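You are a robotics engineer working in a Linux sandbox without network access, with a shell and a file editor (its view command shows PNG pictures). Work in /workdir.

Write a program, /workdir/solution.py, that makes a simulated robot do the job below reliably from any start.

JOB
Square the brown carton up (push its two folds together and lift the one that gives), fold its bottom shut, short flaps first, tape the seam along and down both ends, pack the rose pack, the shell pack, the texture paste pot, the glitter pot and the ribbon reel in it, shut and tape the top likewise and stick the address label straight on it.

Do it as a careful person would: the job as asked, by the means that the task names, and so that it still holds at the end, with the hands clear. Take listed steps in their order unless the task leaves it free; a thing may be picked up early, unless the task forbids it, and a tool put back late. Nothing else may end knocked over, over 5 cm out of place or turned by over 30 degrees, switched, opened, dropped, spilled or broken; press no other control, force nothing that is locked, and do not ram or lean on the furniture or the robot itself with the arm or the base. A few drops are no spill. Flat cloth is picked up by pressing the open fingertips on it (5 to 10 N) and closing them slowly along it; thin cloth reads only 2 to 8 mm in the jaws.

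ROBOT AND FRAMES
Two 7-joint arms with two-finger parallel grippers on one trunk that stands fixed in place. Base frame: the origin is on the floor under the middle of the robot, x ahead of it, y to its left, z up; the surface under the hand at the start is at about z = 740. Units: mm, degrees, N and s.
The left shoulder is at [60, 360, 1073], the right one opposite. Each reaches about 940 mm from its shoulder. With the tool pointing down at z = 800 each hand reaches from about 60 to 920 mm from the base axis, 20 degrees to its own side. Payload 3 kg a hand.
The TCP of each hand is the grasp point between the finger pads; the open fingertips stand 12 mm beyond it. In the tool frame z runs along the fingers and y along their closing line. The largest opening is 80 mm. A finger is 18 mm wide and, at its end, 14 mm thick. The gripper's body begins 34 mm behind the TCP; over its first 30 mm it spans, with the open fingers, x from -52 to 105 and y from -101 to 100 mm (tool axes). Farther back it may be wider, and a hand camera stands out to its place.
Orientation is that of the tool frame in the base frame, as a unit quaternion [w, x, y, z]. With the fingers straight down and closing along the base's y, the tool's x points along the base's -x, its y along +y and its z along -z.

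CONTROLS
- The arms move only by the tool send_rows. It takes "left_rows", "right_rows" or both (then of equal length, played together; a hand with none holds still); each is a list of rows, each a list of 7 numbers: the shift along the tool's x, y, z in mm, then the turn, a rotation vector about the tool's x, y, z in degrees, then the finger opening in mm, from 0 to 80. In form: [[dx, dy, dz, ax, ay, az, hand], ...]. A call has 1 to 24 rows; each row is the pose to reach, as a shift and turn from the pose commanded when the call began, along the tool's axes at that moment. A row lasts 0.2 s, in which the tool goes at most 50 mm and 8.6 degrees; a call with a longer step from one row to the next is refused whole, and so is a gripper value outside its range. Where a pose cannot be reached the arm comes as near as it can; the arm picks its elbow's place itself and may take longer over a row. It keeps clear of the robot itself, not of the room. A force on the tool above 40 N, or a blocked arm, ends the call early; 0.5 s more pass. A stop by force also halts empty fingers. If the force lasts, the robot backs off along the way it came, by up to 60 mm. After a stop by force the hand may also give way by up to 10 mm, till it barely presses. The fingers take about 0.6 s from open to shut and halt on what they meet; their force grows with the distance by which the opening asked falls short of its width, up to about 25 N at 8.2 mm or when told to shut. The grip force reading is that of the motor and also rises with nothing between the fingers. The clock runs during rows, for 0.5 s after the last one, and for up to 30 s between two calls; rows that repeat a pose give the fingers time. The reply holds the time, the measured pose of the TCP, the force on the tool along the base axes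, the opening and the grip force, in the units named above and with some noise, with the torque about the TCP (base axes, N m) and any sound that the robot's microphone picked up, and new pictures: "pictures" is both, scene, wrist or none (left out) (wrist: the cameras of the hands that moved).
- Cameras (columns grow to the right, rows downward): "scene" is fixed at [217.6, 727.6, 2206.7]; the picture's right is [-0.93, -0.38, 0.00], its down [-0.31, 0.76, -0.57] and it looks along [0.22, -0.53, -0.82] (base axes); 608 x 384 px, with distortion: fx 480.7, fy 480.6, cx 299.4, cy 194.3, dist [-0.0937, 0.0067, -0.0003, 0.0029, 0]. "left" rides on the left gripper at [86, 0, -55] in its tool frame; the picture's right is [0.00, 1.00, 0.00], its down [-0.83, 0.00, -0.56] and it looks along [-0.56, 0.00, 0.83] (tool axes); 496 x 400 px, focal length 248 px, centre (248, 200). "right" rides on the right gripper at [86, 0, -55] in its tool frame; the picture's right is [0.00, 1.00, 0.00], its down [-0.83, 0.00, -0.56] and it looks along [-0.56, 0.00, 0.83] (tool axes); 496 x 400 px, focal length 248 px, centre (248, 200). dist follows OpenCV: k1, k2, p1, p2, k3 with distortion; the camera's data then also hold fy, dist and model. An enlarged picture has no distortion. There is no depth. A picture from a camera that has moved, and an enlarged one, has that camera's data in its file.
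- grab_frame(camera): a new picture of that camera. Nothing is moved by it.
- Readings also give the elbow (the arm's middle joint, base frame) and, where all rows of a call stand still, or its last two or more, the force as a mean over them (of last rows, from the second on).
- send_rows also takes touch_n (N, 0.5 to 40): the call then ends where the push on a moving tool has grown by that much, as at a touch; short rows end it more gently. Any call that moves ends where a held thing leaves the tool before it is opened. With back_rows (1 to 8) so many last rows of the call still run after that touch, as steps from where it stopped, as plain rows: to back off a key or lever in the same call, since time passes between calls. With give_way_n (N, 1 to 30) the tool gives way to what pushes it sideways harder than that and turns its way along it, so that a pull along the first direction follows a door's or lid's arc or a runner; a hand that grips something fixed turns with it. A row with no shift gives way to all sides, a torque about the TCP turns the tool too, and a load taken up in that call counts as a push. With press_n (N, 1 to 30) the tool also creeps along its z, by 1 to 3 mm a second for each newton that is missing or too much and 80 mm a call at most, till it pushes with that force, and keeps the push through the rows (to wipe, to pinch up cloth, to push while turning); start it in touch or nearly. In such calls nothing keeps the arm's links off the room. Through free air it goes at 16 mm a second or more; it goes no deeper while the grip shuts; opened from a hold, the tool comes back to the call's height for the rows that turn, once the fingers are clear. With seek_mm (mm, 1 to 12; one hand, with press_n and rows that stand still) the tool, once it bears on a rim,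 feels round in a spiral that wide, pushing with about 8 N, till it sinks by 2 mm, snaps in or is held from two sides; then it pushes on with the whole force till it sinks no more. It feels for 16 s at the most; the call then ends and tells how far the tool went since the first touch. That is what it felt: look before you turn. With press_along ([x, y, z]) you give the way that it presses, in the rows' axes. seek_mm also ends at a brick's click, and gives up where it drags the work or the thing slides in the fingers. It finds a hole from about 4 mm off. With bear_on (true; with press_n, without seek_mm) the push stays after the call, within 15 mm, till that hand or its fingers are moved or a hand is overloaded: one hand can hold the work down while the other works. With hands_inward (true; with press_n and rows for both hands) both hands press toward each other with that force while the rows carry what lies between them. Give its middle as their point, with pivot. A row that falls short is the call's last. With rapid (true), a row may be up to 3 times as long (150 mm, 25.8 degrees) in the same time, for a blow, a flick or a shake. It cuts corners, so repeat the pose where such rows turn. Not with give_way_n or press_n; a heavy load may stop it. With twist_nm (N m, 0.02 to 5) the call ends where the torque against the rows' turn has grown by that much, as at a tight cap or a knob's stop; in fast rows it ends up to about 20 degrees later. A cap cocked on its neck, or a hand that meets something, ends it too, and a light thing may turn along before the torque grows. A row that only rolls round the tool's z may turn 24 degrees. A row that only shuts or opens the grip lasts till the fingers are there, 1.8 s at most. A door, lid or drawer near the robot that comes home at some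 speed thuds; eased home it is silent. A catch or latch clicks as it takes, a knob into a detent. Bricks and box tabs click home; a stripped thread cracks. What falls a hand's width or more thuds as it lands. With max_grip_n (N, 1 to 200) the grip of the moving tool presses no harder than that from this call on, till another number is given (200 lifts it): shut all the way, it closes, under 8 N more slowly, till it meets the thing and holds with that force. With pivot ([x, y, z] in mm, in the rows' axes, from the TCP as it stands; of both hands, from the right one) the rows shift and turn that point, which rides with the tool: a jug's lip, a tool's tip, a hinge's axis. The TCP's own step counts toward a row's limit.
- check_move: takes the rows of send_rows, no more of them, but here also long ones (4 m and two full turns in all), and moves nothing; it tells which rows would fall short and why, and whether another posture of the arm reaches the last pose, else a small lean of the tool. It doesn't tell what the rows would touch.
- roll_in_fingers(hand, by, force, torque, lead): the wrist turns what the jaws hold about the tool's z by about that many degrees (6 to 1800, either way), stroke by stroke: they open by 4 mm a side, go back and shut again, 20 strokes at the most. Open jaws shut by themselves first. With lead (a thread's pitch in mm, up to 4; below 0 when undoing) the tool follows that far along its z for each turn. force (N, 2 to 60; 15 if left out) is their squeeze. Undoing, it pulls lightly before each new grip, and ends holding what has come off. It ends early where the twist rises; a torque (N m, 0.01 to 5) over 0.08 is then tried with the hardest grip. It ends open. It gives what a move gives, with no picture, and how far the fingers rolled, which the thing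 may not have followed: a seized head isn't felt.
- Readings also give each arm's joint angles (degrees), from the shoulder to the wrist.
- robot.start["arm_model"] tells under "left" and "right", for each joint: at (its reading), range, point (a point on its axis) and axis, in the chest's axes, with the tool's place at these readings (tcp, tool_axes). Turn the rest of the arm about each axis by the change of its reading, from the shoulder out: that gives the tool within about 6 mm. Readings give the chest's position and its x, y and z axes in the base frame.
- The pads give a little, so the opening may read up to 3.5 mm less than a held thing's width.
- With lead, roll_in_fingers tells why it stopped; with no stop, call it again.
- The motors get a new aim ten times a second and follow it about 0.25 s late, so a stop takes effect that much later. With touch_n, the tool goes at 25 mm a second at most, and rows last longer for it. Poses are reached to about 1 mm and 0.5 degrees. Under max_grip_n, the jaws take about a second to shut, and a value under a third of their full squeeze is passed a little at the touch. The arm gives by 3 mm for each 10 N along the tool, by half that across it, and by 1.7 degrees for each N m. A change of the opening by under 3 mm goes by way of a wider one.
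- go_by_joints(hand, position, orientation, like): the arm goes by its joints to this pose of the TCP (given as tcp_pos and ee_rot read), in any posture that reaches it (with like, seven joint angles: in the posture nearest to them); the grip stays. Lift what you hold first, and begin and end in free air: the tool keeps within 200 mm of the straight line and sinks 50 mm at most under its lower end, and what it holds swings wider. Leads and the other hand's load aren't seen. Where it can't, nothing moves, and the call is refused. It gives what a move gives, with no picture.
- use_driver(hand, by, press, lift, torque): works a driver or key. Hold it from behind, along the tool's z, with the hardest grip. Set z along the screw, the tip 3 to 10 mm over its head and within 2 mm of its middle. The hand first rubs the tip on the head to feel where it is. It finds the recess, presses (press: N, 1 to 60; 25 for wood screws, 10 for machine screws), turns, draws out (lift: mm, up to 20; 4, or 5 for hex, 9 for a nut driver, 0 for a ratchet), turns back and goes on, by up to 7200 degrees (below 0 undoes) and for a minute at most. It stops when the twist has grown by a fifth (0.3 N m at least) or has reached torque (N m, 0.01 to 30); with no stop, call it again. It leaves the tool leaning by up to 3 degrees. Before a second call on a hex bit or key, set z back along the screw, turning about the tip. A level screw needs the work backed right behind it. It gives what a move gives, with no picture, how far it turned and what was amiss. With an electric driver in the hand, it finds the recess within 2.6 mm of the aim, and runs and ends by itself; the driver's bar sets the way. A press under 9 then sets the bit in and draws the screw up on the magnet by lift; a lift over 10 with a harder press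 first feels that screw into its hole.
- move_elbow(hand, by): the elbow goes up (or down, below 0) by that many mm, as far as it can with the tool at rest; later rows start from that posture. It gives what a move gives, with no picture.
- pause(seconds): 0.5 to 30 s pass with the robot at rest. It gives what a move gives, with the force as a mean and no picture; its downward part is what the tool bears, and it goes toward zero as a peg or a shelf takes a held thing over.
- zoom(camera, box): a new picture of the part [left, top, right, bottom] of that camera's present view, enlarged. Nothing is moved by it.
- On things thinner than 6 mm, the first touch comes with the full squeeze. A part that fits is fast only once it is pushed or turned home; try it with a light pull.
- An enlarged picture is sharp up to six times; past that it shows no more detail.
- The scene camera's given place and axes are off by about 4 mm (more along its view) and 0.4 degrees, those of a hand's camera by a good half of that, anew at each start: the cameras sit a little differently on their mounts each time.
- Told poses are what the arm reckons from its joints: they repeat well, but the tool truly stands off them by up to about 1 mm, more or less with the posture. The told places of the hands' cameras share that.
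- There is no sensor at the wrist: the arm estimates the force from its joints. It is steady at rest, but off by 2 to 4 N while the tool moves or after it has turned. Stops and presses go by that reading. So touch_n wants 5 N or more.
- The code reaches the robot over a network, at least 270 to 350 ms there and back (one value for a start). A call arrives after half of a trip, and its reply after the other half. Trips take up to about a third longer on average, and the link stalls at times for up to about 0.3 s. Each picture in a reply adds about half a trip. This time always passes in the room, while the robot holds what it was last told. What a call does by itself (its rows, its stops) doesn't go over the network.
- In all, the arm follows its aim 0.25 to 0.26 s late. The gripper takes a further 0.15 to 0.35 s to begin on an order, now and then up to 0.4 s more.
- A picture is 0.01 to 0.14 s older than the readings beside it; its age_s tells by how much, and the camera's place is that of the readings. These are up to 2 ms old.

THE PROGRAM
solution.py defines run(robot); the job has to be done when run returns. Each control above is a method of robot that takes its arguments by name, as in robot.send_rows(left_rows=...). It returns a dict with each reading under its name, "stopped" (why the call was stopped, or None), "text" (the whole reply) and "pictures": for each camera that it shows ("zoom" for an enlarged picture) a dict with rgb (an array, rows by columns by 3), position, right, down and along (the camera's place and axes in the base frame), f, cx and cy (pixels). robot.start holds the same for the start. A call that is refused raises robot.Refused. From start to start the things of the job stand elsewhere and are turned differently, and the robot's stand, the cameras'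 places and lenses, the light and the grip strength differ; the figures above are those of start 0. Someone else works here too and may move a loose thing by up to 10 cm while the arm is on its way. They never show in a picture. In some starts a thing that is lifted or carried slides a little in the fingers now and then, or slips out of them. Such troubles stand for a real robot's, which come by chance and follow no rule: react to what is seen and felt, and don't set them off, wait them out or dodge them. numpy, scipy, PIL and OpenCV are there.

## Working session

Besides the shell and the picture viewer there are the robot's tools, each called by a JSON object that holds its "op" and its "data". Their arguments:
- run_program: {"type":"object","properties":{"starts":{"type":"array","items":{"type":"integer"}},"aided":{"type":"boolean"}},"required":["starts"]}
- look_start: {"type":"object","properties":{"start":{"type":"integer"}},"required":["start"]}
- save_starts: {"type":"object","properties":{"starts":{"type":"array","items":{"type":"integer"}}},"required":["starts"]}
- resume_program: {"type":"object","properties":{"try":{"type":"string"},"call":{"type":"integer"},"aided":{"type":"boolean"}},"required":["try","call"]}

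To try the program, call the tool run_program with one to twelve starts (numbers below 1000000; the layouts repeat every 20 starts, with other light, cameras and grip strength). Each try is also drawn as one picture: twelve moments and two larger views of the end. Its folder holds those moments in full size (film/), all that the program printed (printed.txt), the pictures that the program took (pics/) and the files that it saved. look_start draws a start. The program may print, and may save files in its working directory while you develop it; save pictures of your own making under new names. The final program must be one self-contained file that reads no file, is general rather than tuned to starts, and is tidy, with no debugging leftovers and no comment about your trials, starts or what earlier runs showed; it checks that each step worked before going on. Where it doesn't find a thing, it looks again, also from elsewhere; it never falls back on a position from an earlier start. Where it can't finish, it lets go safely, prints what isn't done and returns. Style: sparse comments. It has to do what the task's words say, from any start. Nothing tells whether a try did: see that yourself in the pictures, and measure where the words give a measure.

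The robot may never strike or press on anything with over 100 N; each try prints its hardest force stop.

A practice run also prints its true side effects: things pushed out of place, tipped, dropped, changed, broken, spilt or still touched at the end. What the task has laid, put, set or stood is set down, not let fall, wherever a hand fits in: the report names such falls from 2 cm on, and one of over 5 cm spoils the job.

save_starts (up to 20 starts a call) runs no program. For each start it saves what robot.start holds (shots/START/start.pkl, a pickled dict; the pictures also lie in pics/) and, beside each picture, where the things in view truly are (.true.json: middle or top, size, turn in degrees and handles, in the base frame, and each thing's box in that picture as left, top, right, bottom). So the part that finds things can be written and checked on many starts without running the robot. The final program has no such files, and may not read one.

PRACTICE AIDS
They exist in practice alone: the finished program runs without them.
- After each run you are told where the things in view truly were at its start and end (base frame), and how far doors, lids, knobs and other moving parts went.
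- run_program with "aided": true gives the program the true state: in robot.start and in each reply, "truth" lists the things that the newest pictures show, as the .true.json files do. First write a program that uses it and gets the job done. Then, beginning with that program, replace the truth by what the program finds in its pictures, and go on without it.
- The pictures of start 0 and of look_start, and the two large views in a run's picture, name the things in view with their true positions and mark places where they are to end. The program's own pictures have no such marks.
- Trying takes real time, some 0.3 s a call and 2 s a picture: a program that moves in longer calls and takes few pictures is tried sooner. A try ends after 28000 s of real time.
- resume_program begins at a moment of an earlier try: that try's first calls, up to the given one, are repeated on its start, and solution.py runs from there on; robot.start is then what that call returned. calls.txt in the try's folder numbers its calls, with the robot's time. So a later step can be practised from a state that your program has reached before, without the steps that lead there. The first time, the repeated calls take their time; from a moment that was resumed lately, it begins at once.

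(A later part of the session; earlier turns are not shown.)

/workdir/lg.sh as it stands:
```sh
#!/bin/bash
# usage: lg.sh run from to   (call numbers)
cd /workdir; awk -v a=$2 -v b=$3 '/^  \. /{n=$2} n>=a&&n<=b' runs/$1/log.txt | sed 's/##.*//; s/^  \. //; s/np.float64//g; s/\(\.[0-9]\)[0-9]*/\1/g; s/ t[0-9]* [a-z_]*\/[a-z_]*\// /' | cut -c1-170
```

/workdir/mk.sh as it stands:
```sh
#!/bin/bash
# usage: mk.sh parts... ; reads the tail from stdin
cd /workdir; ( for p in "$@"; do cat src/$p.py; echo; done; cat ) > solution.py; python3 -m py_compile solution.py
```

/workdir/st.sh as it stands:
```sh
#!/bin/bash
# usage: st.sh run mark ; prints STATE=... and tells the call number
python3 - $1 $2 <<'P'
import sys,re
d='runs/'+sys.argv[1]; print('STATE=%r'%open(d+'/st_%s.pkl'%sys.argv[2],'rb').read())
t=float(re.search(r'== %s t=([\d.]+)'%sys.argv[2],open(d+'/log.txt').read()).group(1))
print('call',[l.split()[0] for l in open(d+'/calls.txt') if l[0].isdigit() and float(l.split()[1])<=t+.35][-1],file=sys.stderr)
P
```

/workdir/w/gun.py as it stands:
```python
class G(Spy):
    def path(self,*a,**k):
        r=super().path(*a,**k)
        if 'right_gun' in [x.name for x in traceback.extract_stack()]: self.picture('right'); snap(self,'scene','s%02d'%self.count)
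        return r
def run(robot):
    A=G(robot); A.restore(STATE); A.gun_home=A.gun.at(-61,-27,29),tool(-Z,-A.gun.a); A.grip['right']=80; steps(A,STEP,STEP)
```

```bash
cd /workdir; r=$(ls runs | tail -1); ./lg.sh $r 1 120 | grep "right_gun:\|moved\|note\|FAIL\|==" | cut -c1-130; (./st.sh 094_start351 fold2; echo "STEP='tape2'"; sed 's/A.gun_home=A.gun.at(-61,-27,29),tool(-Z,-A.gun.a)/A.gun_home=A.gun/; s/; snap(self.*//' w/gun.py) | ./mk.sh core kin see job dbg spy
```

```text
10 right_gun:1029 | r [604 -648 878] F[-1 3 -1] w79.9 
12 right_gun:1030 | r [604 -647 828] F[0 -1 -1] w79.9 
14 right_gun:1031 | r [604 -648 829] F[0 -1 0] w50.2 
    moved teal tape gun [570. -661. 786.] -> [569. -655. 786.] 12.0 90 [706.0, 865.0]
16 right_gun:1033 | r [589 -588 819] F[0 -1 -6] w50.2 
    moved teal tape gun [569. -655. 786.] -> [559. -626. 788.] 16.0 43 [712.0, 865.0]
18 right_gun:1035 | r [588 -588 818] F[1 0 -4] w79.9 
    moved teal tape gun [559. -626. 788.] -> [558. -619. 785.] 17.0 33 [715.0, 854.0]
20 right_gun:1036 | r [545 -551 859] F[0 -3 1] w79.9 
    moved teal tape gun [558. -619. 785.] -> [551. -605. 769.] 23.0 0 [740.0, 798.0]
    moved teal tape gun [551. -605. 769.] -> [729. -207. 1109.] 54.0 90 [955.0, 1263.0]
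== tape1 t=389.6call 615
```

{"op": "resume_program", "data": {"try": "097_start351", "call": 663, "aided": true}}

```text
start 351: the program ran to its end; ended at 1811 s after 66 calls; force stops 0; side effects: ck flowers was dropped, not set down; ck ribbon was dropped, not set down; rose pack was let fall 20 cm into its place; texture paste pot was let fall 3 cm into its place; glitter pot was let fall 4 cm into its place; ribbon reel was let fall 20 cm into its place; picture: runs/101_start351/film.png
truly, at the start (base frame, mm): brown carton middle [618.0, -166.0, 742.0], turned -103.0 degrees; rose pack middle [527.0, 223.0, 761.0], turned -92.0 degrees; brown carton inside top [574.0, -156.0, 813.0], turned -103.0 degrees; shell pack middle [524.0, 103.0, 759.0], turned -92.0 degrees; texture paste pot middle [617.0, 240.0, 766.0], turned -92.0 degrees; glitter pot middle [615.0, 160.0, 765.0], turned -92.0 degrees; ribbon reel middle [613.0, 80.0, 759.0], turned -92.0 degrees; address label middle [773.0, 106.0, 815.0], turned -65.0 degrees; brown carton left bottom flap middle [544.0, -118.0, 748.0], turned to 0.0 degrees (shut 90.0, open 0.0); order board middle [570.0, 161.0, 743.0], turned -92.0 degrees; brown carton front bottom flap middle [533.0, -147.0, 742.0], turned to 0.0 degrees (shut 90.0, open 0.0); brown carton left wall middle [624.0, -136.0, 748.0], turned to 2.0 degrees (shut 90.0, open 0.0); brown carton back bottom flap middle [503.0, -283.0, 751.0], turned to 0.0 degrees (shut 90.0, open 0.0); brown carton back wall middle [587.0, -302.0, 751.0], turned to 178.0 degrees (shut 90.0, open 0.0); brown carton right bottom flap middle [500.0, -313.0, 744.0], turned to -0.0 degrees (shut 90.0, open 0.0); brown carton right wall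 middle [580.0, -332.0, 744.0], turned to 2.0 degrees (shut 90.0, open 0.0)
truly, at the end (base frame, mm): brown carton middle [569.0, -261.0, 792.0], turned -166.0 degrees; rose pack middle [519.0, 117.0, 787.0], turned -92.0 degrees; shell pack middle [523.0, 103.0, 759.0], turned -90.0 degrees; address label middle [773.0, 106.0, 815.0], turned -65.0 degrees; brown carton left top flap middle [615.0, -178.0, 839.0], turned to 90.0 degrees (shut 90.0, open 0.0); brown carton left wall middle [649.0, -168.0, 792.0], turned to 87.6 degrees (shut 90.0, open 0.0); brown carton front top flap middle [561.0, -227.0, 843.0], turned to 90.3 degrees (shut 90.0, open 0.0); brown carton back top flap middle [539.0, -158.0, 843.0], turned to 90.3 degrees (shut 90.0, open 0.0); brown carton back wall middle [530.0, -123.0, 792.0], turned to 92.4 degrees (shut 90.0, open 0.0); brown carton right top flap middle [485.0, -206.0, 839.0], turned to 90.0 degrees (shut 90.0, open 0.0); carton leaflet middle [996.0, -203.0, 873.0], turned -101.0 degrees; brown carton right wall middle [451.0, -216.0, 792.0], turned to 87.6 degrees (shut 90.0, open 0.0); label feeder middle [807.0, 122.0, 777.0], turned -65.0 degrees; order board middle [570.0, 161.0, 743.0], turned -92.0 degrees
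truly, parts that move: brown carton left bottom flap turns from 90 (shut) to 0 (open) degrees: 0 at the start, 0 to 0 on the way, 0 at the end; brown carton front bottom flap turns from 90 (shut) to 0 (open) degrees: 0 at the start, 0 to 90 on the way, 90 at the end; brown carton left wall turns from 90 (shut) to 0 (open) degrees: 2 at the start, 2 to 87.6 on the way, 87.6 at the end; brown carton back bottom flap turns from 90 (shut) to 0 (open) degrees: 0 at the start, 0 to 0 on the way, 0 at the end; brown carton back wall turns from 90 (shut) to 0 (open) degrees: 178 at the start, 92.4 to 178 on the way, 92.4 at the end; brown carton right bottom flap turns from 90 (shut) to 0 (open) degrees: -0 at the start, -0 to -0 on the way, -0 at the end; brown carton right wall turns from 90 (shut) to 0 (open) degrees: 2 at the start, 2 to 87.6 on the way, 87.6 at the end; brown carton right top flap turns from 90 (shut) to 0 (open) degrees: 90 at the start, 90 to 90 on the way, 90 at the end
```

```bash
cd /workdir; r=$(ls runs | tail -1); ./lg.sh $r 1 120 | grep "right_gun:\|moved\|note\|FAIL\|==" | cut -c1-130
```

```text
11 right_gun:1029 | r [763 -608 878] F[2 0 1] w80.0 
13 right_gun:1030 | r [762 -608 828] F[-1 0 1] w80.0 
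15 right_gun:1031 | r [762 -608 828] F[-2 0 0] w54.2 
17 right_gun:1033 | r [718 -596 818] F[-3 -2 -9] w54.2 
    moved teal tape gun [729. -591. 789.] -> [673. -578. 794.] 1.0 42 [699.0, 889.0]
19 right_gun:1035 | r [718 -596 818] F[-3 -3 -6] w80.0 
    moved teal tape gun [673. -578. 794.] -> [674. -583. 786.] -1.0 36 [694.0, 879.0]
21 right_gun:1036 | r [698 -650 858] F[-3 -1 -4] w80.0 
    moved teal tape gun [674. -583. 786.] -> [671. -624. 769.] -6.0 0 [740.0, 798.0]
    moved teal tape gun [671. -624. 769.] -> [736. -170. 1040.] 109.0 90 [887.0, 1194.0]
    moved teal tape gun [736. -170. 1040.] -> [685. -574. 769.] 18.0 0 [740.0, 798.0]
== tape2 t=1810.3
```

```bash
cd /workdir; ls; wc -l src/*; cat mk.sh; ls runs | tail -20
```

```text
__pycache__
ed.py
end.sh
last.sh
lay.py
lg.sh
mk.sh
mock.py
mont.py
off.py
offv.py
packmock.py
pics
proof.py
pv.sh
runs
shots
solution.py
spreads.py
src
src_old
st.sh
start0
stows.sh
sum.sh
sv
tails.py
tools.py
v.sh
w
  184 src/core.py
  122 src/dbg.py
  798 src/job.py
   61 src/kin.py
   11 src/main.py
  382 src/see.py
   69 src/spy.py
 1627 total
#!/bin/bash
# usage: mk.sh parts... ; reads the tail from stdin
cd /workdir; ( for p in "$@"; do cat src/$p.py; echo; done; cat ) > solution.py; python3 -m py_compile solution.py
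093_start328
093_start333
093_start334
093_start335
093_start336
093_start338
093_start339
094_start340
094_start342
094_start345
094_start347
094_start351
094_start356
095_start351
096_start351
097_start351
098_start351
099_start347
100_start347
101_start351
```

```bash
cd /workdir; cat src/see.py
```

```text
TABLE = 740.0
LENS = vec(86, 0, -55)
PAD = vec(45, 38.6, 94.3)

# Colours as (red - green, blue - green) in log units, relative to the table's wood.
WHITE, PINK, BLUE, PURPLE = vec(-.20, .28), vec(.02, .24), vec(-.50, .44), vec(-.16, .52)
MINT, YELLOW = vec(-.61, .19), vec(-.07, -.35)

# Telling colour, length, width and height.
GOODS = {'rose pack': (PINK, 80, 50, 30), 'shell pack': (BLUE, 70, 45, 26), 'texture paste pot': (MINT, 52, 52, 40),
         'glitter pot': (YELLOW, 38, 38, 38), 'ribbon reel': (PURPLE, 52, 52, 26)}


def heading(deg):
    return turn(Z, deg) @ X


def azimuth(v):
    return float(np.degrees(np.arctan2(v[1], v[0])))


def wrap(deg, period=360):
    return (deg + period / 2) % period - period / 2


def disc(r):
    return cv2.getStructuringElement(cv2.MORPH_ELLIPSE, (2 * int(r) + 1,) * 2)


class Place:
    """A level frame: a lies along its heading and b to the left of that."""

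    skew, fit, fallen = 0.0, 0.0, None

    def __init__(self, mid, deg, z):
        self.mid, self.deg = vec(mid[0], mid[1], z), deg
        self.a, self.b = heading(deg), heading(deg + 90)

    def at(self, a=0.0, b=0.0, z=0.0):
        return self.mid + a * self.a + b * self.b + z * Z

    def place(self, a=0.0, b=0.0, z=0.0, deg=0.0):
        return Place(self.at(a, b), self.deg + deg, self.mid[2] + z)

    def near(self, other, within):
        return other is not None and np.linalg.norm(other.mid - self.mid) < within


def best_of(places):
    return max(filter(None, places), key=lambda place: place.fit, default=None)


def lens_offset(pics):
    """How far a hand camera sits off its told place, in its own axes, from where it sees the open finger pads."""
    grey = np.max([np.asarray(p['rgb'], np.float32).max(axis=2) for p in pics], axis=0)
    f, cx, cy = (pics[0][k] for k in ('f', 'cx', 'cy'))
    rays = []
    for s in (-1, 1):
        u, v = int(cx + s * f * PAD[0] / PAD[2]) - 45, int(cy + f * PAD[1] / PAD[2]) - 55
        part = cv2.GaussianBlur(grey[v:v + 110, u:u + 90], (0, 0), 0.8)
        dark = np.median(part[45:65, 37:53])
        mask = cv2.morphologyEx(np.uint8(part < dark + 0.45 * (np.median(part) - dark)), cv2.MORPH_OPEN, disc(2))
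        rims = cv2.findContours(mask, cv2.RETR_EXTERNAL, cv2.CHAIN_APPROX_NONE)[0]
        m = cv2.moments(max(rims, key=cv2.contourArea)) if rims else {'m00': 0}
        if not 1500 < m['m00'] * (248 / f) ** 2 < 2900:
            return None
        rays.append(vec((u + 0.5 + m['m10'] / m['m00'] - cx) / f, (v + 0.5 + m['m01'] / m['m00'] - cy) / f, 1))
    if abs(rays[0][1] - rays[1][1]) > 0.015:
        return None
    return PAD * vec(0, 1, 1) - (rays[0] + rays[1]) * PAD[0] / (rays[1][0] - rays[0][0])


class Shot:
    """A hand camera's picture as brightness and two colour differences, all relative to the wood."""

    def __init__(self, pic, opening, offset, wood=None):
        self.axes = np.array([pic['right'], pic['down'], pic['along']], float)
        self.eye = np.array(pic['position'], float) + offset @ self.axes
        self.f, self.centre = pic['f'], vec(pic['cx'], pic['cy']) - 0.5
        r, g, b = np.log(np.asarray(pic['rgb'], np.float32) + 8).transpose(2, 0, 1)
        tone = np.dstack([g, r - g, b - g])
        hidden = np.zeros(g.shape, np.uint8)
        for s in (-1, 1):
            u = 1.08 * opening - 3
            finger = [(u, 272), (1.2 * u + 52, 272), (1.5 * u + 125, 345), (1.8 * u + 150, 400), (u + 20, 400), (u, 350)]
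            cv2.fillPoly(hidden, [np.int32([(self.centre[0] + s * x, y) for x, y in finger])], 1)
        soft = cv2.blur(tone, (5, 5))[hidden == 0]
        brown = soft[(soft[:, 1] - soft[:, 2] > 0.3) & (np.abs(soft[:, 1] + soft[:, 2] + 0.1) < 0.2)]
        base = np.median(brown if len(brown) > 500 else soft, axis=0)
        self.wood = base[1:] if wood is None else wood
        self.tone = tone - np.float32([base[0], *self.wood])
        self.tone[hidden > 0] = np.nan

    def at(self, points):
        """The tones seen at these points (rows x columns x 3); nan where they are out of sight."""
        d = (points - self.eye) @ self.axes.T
        uv = np.float32(self.centre + self.f * d[..., :2] / np.maximum(d[..., 2:], 1))
        return cv2.remap(self.tone, uv[..., 0], uv[..., 1], cv2.INTER_LINEAR, borderValue=(np.nan,) * 3)


class Plan:
    """A shot laid out on the level plane at height z."""

    def __init__(self, shot, z, low=(200, -950), high=(1100, 600), step=2.0):
        self.low, self.step, self.z = np.array(low[:2], float), step, z
        x, y = np.meshgrid(np.arange(low[0], high[0], step), np.arange(low[1], high[1], step))
        self.points = np.dstack([x, y, np.full_like(x, z)])
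        tone = shot.at(self.points)
        self.seen = np.isfinite(tone[..., 0])
        self.tone = np.nan_to_num(tone)
        self.light, self.red, self.blue = self.tone.transpose(2, 0, 1)

    def like(self, colour, within):
        return np.hypot(self.red - colour[0], self.blue - colour[1]) < within

    def on_wood(self, mask, part):
        """Whether a patch is wholly in sight, with wood round that part of it."""
        near, around = (cv2.dilate(mask, disc(r / self.step)) > mask for r in (4, 20))
        return self.seen[near].all() and (self.like((-.03, 0), 0.16) & self.seen)[around].mean() > part

    def patches(self, mask, close=0, clean=0, least=100):
        """(middle, long side, short side, heading of the long side, mask) of each patch."""
        mask = cv2.morphologyEx(np.uint8(mask), cv2.MORPH_CLOSE, disc(close / self.step))
        cv2.drawContours(mask, cv2.findContours(mask, cv2.RETR_EXTERNAL, cv2.CHAIN_APPROX_SIMPLE)[0], -1, 1, -1)
        mask = cv2.morphologyEx(mask, cv2.MORPH_OPEN, disc(clean / self.step))
        for rim in cv2.findContours(mask, cv2.RETR_EXTERNAL, cv2.CHAIN_APPROX_SIMPLE)[0]:
            if cv2.contourArea(rim) * self.step ** 2 >= least:
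                mid, (w, h), deg = cv2.minAreaRect(rim)
                yield (vec(*(self.low + self.step * np.array(mid)), self.z), self.step * max(w, h), self.step * min(w, h),
                       deg + 90 * (h > w), cv2.drawContours(np.zeros_like(mask), [rim], 0, 1, -1))


def cardness(tone):
    """About 1 on brown card, which is a shade greener than the wood, and about 0 on all else."""
    green, warm = -tone[..., 1] - tone[..., 2], tone[..., 1] - tone[..., 2]
    return np.clip(green / 0.05, -0.4, 1.6) * np.clip((warm + 0.2) / 0.1, 0, 1)


def spot_card(shot, z, size, near, within, headings):
    """The rough middle and heading of a level rectangle of card, and how well it stands out."""
    step = 4.0
    r = int(np.hypot(*size) / 2 / step) + 6
    plan = Plan(shot, z, near - within - r * step, near + within + r * step, step / 2)
    card = cv2.resize(cardness(cv2.blur(plan.tone, (3, 3))), None, fx=0.5, fy=0.5, interpolation=cv2.INTER_AREA)
    x, y = np.meshgrid(*[np.arange(-r, r + 1) * step] * 2)
    best = (-1,)
    for deg in headings:
        c, s, _ = heading(deg)
        out = np.maximum(np.abs(x * c + y * s) - size[0] / 2, np.abs(y * c - x * s) - size[1] / 2)
        inner, outer = (out < 0) & (out > -18), (out > 0) & (out < 18)
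        fit = cv2.matchTemplate(card, np.float32(inner / inner.sum() - outer / outer.sum()), cv2.TM_CCORR)
        _, score, _, at = cv2.minMaxLoc(fit)
        if score > best[0]:
            best = score, vec(*(plan.low + step * (np.array(at) + r + 0.25)), z), deg
    return best


def edge_pair(shot, mid, deg, length, gap, reach=10.0, slack=3.0, swing=5.0, slope=0.0):
    """Two parallel card edges, gap apart and about deg in heading: their sideways shift, heading and strengths."""
    along, across = heading(deg), heading(deg + 90)
    pixel = np.linalg.norm(shot.eye - mid) / shot.f
    s = np.linspace(-length / 2, length / 2, 60)
    pad = int(2 * (slack + 8 * pixel))
    t = np.arange(-int(2 * reach) - pad, int(2 * reach) + pad + 1) / 2
    best = (-np.inf,)
    for lean in np.arange(-swing, swing + 0.1, 0.5):
        sides = []
        for side in (-1, 1):
            offset = side * gap / 2 / np.cos(np.radians(lean)) + t + s[:, None] * np.tan(np.radians(lean))
            tone = shot.at(mid + side * slope / 2 * Z + s[:, None, None] * along + offset[..., None] * across)
            hue, light, warm = (np.nan_to_num(gaussian_filter1d(v, blur * pixel, order=1)).reshape(5, 12, -1).mean(axis=1) * 2.5 * blur * pixel
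                                for v, blur in ((cardness(tone), 4), (tone[..., 0], 1.4), (tone[..., 1] - tone[..., 2], 3)))
            step = np.hypot(light, warm)
            sides.append(np.mean(0.3 * np.tanh(-2 * side * hue) + step / (step + 0.08), axis=0))
        for d in range(-int(2 * slack), int(2 * slack) + 1):
            one, other = np.roll(sides[0], d)[pad:-pad], np.roll(sides[1], -d)[pad:-pad]
            both = one + other - 0.15 * (d / 2 / slack) ** 2
            k = np.argmax(both)
            if both[k] > best[0]:
                best = both[k], t[pad + k], deg + lean, (one[k], other[k])
    return best[1:]


def find_flat(shot, near=vec(650, -250, 0), within=300):
    """The flat carton's middle and its heading from the left fold to the right one."""
    score, mid, deg = spot_card(shot, TABLE + 8, (343, 241), near, within, range(0, 180, 3))
    if score < 0.35:
        return None
    shift, lean, _ = edge_pair(shot, mid, deg, 320, 241)
    mid = mid + shift * heading(deg + 90)
    shift, deg, _ = edge_pair(shot, mid, lean - 90, 220, 340.5, slack=1.5, swing=2)
    mid, deg = mid + shift * heading(lean), deg + 90
    s, t = np.meshgrid(np.arange(18, 44), np.r_[-112:-58:2, 58:112:2])
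    slots = [np.nan_to_num(shot.at(mid - s[..., None] * heading(d) + t[..., None] * heading(d + 90))[..., 0])
             for d in (deg, deg + 180)]
    depth = [np.mean(np.median(v, axis=1) - v.min(axis=1)) for v in slots]
    return Place(mid, wrap(deg + 180 * np.argmax(depth)), TABLE) if abs(depth[0] - depth[1]) > 0.08 else None


def find_box(shot, near, within, size, sides, ends):
    """The carton seen from above, where its outline lies at these heights along the sides and at both ends."""
    def fitted(mid, deg, swing, handicap):
        shift, lean, one = edge_pair(shot, mid, deg, size[0] - 30, size[1], 16, size[2], swing)
        mid = vec(*(mid + shift * heading(deg + 90))[:2], TABLE + np.mean(ends))
        shift, deg, other = edge_pair(shot, mid, lean - 90, 122, size[0], 22, 1.5, 9, ends[1] - ends[0])
        box = Place(mid + shift * heading(lean), lean, TABLE)
        box.skew, box.fit = deg + 90 - lean, np.mean(one + other) * (min(one) > 0.45) - handicap
        return box

    above = shot.eye[2] - TABLE
    outline = size[0] * (above - sides) / (above - np.mean(ends)), size[1]
    _, mid, deg = spot_card(shot, TABLE + sides, outline, near.mid, within, near.deg + np.arange(-45, 46, 3))
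    box = best_of([fitted(near.at(z=sides), near.deg, 5, 0), fitted(mid, deg, 15, 0.025)])
    return box if box.fit > 0.57 else None


def find_sleeve(shot, near):
    """By how many degrees the lying carton has opened, and where it would lie if it were flat."""
    found = []
    for deg in (3, 13, 23, 33, 45, 60, 90):
        top, shrunk = 7 + 140 * sin(deg), 140 - 140 * cos(deg)
        box = find_box(shot, near.place(-shrunk / 2), 130, (342 - shrunk, 243, 4), top, (top if deg == 90 else 7, top))
        if box:
            found.append((box.fit, deg, box.place(shrunk / 2)))
    return max(found)[1:] if found else (0, find_flat(shot, near.mid, 130))


def find_gun(shot):
    """The middle of the tape roll and the heading from the handle to the head, as if the gun lay the right way up."""
    def teal(z):
        plan = Plan(shot, z, step=1.5)
        return plan.patches((plan.red < -0.6) & (plan.blue > 0.05), close=3, clean=4, least=1200)

    guns = [Place(mid, wrap(deg + way), TABLE).place(122, 27) for mid, long, short, deg, _ in teal(TABLE + 38)
            if long > 85 and short < 50 for way in (0, 180)]
    for hub, long, short, *_ in teal(TABLE + 55):
        for gun in guns:
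            if 62 < short and long < 84 and gun.near(Place(hub, 0, TABLE), 30):
                return Place(hub, gun.deg, TABLE)
    for gun in guns:
        head = Plan(shot, TABLE + 38, gun.at(0, -27) - 75, gun.at(0, -27) + 75)
        tape, plate = np.mean(head.red - head.blue > 0.4), head.like(WHITE, 0.17) & (head.light > -0.3)
        if head.seen.mean() > 0.85 and tape > 0.003 and tape + plate.mean() > 0.2 and np.mean(head.red < -0.6) < 0.14:
            plate_side = 'right' if np.sum((head.points[plate] - gun.at(0, -27)) @ gun.b) < 0 else 'left'
            gun.fallen = 'back' if plate.mean() > tape else plate_side
            return gun
    return None


def gun_in_hand(shot, p, R):
    """The gun's droop about the closing line and its place along the fingers, from the handle's apparent width."""
    rows = np.arange(10, 260, 2)
    tone = shot.tone[rows]
    widths = ((tone[..., 1] < -0.45) & (tone[..., 2] > 0)).sum(axis=1)
    if widths.min() < 40 or tone[:, int(shot.centre[0]), 0].min() < -1.8:
        return None
    sound = np.abs(np.polyval(siegelslopes(widths, rows), rows) - widths) < 2.5
    widths = np.polyval(np.polyfit(rows[sound], widths[sound], 1), rows)
    rays = shot.axes[2] + np.outer((rows - shot.centre[1]) / shot.f, shot.axes[1])
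    x, _, z = ((shot.eye + rays * (22 * shot.f / widths)[:, None] - p) @ R).T
    slope, height = np.polyfit(x, z, 1)
    return -np.degrees(np.arctan(slope)) - 1, height + 9.5


def is_taped(shot, top, end):
    """Whether tape lies on that half of the seam and runs at least 35 mm down that end."""
    def stripe(points):
        tone = shot.at(np.array(points)[:, None] + np.arange(-60, 61, 2)[:, None] * top.b)
        return np.nanmedian(tone[:, 23:38], axis=1) - np.nanmedian(tone[:, np.r_[:11, -11:0]], axis=1)

    seam = stripe([top.at(end * a) for a in range(0, 90, 3)])
    tail = stripe([top.at(end * (HALF_LONG + CARD / 2), 0, -z) for z in range(14, 36, 3)])
    return np.mean(np.linalg.norm(seam, axis=1) > 0.1) > 0.8 and np.all(tail[:, 1] - tail[:, 2] > 0.2)


def find_front(shot):
    """The x of the table's front edge."""
    plan = Plan(shot, TABLE, (220, -700), (640, 100))
    rise = np.abs(plan.light[:, 3:] - plan.light[:, :-3]) * (plan.seen[:, 3:] & plan.seen[:, :-3])
    return 223.0 + 2 * np.argmax(np.median(rise, axis=0))


def in_sight(shot, point, box):
    """Whether the line of sight to a point passes the carton and its spread flaps."""
    line = point + (shot.eye - point) * np.linspace(0, 0.7, 40)[:, None]
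    a, b, z = np.abs((line - box.mid) @ np.c_[box.a, box.b, Z]).T
    return not np.any((a < 105) & (z < 170) & (b < np.interp(z, (100, 148, 152), (75, 128, 75))))


def find_good(shot, name, near, within, box):
    """A thing's top face at about the height of near, headed along its long side."""
    colour, length, width, _ = GOODS[name]
    plan = Plan(shot, near[2], near - within, near + within, 1.0 if within > 150 else 0.5)
    pot = name.endswith('pot')
    found = []
    for spread in (0.2, 0.25, 0.3, 0.35) if pot else (0.14, 0.11):
        tinted = plan.like(colour, spread)
        face = tinted if pot else tinted | plan.like(WHITE, 0.8 * spread) | plan.like((WHITE + colour) / 2, 0.8 * spread)
        for *_, mask in plan.patches(face & plan.seen & (plan.light > -1.2), close=3, clean=6, least=500):
            bright = plan.light > np.percentile(plan.light[mask > 0], 85) - (0.22 if pot else 0.45)
            for mid, long, short, deg, top in plan.patches((mask > 0) & bright, close=4, clean=7, least=500):
                misfit = abs(long - length) + abs(short - width)
                share, light = tinted[top > 0].mean(), np.median(plan.light[top > 0])
                likely = pot or light > -0.2 if share > 0.75 else not pot and light > 0.2 and (share > 0.01 or length == width)
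                if misfit < (20 if length == width else 12) and likely and plan.on_wood(top, 0.3) and in_sight(shot, mid, box):
                    radius = plan.step * np.sqrt(top.sum() / np.pi)
                    unround = np.mean(np.linalg.norm(plan.points[top > 0] - mid, axis=1) > radius) * (length == width)
                    if within < 150 or unround < 0.06:
                        found.append(Place(mid, deg, near[2]))
                        found[-1].fit = -misfit - 200 * unround
    return best_of(found)


def find_fallen(shot, name, box):
    """The top of a thing that lies on its side or stands on end, headed along the longer side of its outline."""
    colour, length, width, height = GOODS[name]
    pot = name.endswith('pot')
    found = []
    for across, tall in {(length, width), (width, length)}:
        plan = Plan(shot, TABLE + 3 + tall - width / 2, shot.eye - 260, shot.eye + 260, 1.0)
        white = plan.like(WHITE, 0.14) & (plan.light > -0.8)
        tinted = plan.like(colour, 0.2) & (plan.light > -1.1) & ~white & ~plan.like((0, 0), 0.16)
        for *_, sheet in plan.patches(white & pot, close=2, clean=20):
            white &= cv2.dilate(sheet, disc(4)) == 0
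        for mid, long, short, deg, mask in plan.patches(cv2.medianBlur(np.uint8(tinted | white & pot), 3), close=4, clean=8, least=500):
            misfit = abs(long - across) + abs(short - height)
            share = (tinted & plan.like(colour, 0.2 if length == width else 0.14))[mask > 0].mean()
            if misfit < 20 and share > 0.2 and plan.on_wood(mask, 0.5) and in_sight(shot, mid, box):
                found.append(Place(mid, deg, TABLE + 3 + tall))
                found[-1].fit, found[-1].fallen = -misfit, 'end' if tall > width else 'side'
    return best_of(found)


def lies_in(shot, box, name):
    plan = Plan(shot, TABLE + 50, box.mid - 130, box.mid + 130, 1.0)
    inside = np.all(np.abs((plan.points - box.mid) @ np.c_[box.a, box.b]) < (100, 70), axis=2)
    tinted = plan.like(GOODS[name][0], 0.2 if name.endswith('pot') else 0.16) & (plan.light > -0.9)
    return cv2.erode(np.uint8(tinted & inside), np.ones((2, 2))).sum() > (400 if name.endswith('pot') else 220)


def find_label(shot, near, within):
    """The label at the height of near, headed along its long side and away from the robot."""
    plan = Plan(shot, near[2], near - within, near + within, 1.0 if within > 150 else 0.5)
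    for *_, mask in plan.patches(plan.like(WHITE, 0.13) & (plan.light > -1.2), close=3, clean=12, least=4000):
        bright = plan.light > np.percentile(plan.light[mask > 0], 95) - 0.4
        for mid, long, short, deg, _ in plan.patches((mask > 0) & bright, close=3, clean=12, least=4000):
            if abs(long - 92) < 8 and abs(short - 62) < 8:
                return Place(mid, wrap(deg, 180), near[2])
    return None


class Bench:
    """How much room the table leaves between the things on it."""

    def __init__(self, shots, front, flat):
        self.front = front
        plans = [Plan(shot, TABLE, step=4.0) for shot in shots]
        self.low, points = plans[0].low, plans[0].points
        free = (np.abs((points - flat.mid) @ flat.a) < 180) & (np.abs((points - flat.mid) @ flat.b) < 130)
        free |= points[..., 0] < front + 8
        board = False
        for plan in plans:
            light, red, blue = cv2.blur(plan.tone, (3, 3)).transpose(2, 0, 1)
            board |= (red + blue < -0.02) & (red - blue < -0.05) & (np.hypot(red, blue) < 0.2)
            free |= plan.seen & (np.hypot(red, blue) < 0.14) & (light > -0.8)
        taken = cv2.morphologyEx(np.uint8(~free), cv2.MORPH_OPEN, disc(2))
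        taken |= cv2.morphologyEx(np.uint8(~free | board), cv2.MORPH_OPEN, disc(2)) & cv2.dilate(taken, disc(6))
        self.room = 4 * cv2.distanceTransform(1 - taken, cv2.DIST_L2, 5)

    def spots(self, margin, nearest):
        return np.array([(x, y) for x in np.arange(max(self.front + margin, nearest), 700, 10) for y in range(-440, -120, 8)])

    def clear(self, mids, deg, points):
        """For each middle, the least distance to a thing from these points about it."""
        at = np.reshape(mids, (-1, 1, 2)) + np.array(points) @ turn(Z, deg)[:2, :2].T
        i, j = np.clip(np.int32((at - self.low) / 4 + 0.5), 0, np.array(self.room.shape[::-1]) - 1).transpose(2, 0, 1)
        return self.room[j, i].min(axis=1)


def field(a0, a1, b0, b1):
    return [(a, b) for a in np.linspace(a0, a1, int((a1 - a0) / 25) + 2) for b in np.linspace(b0, b1, int((b1 - b0) / 25) + 2)]
```

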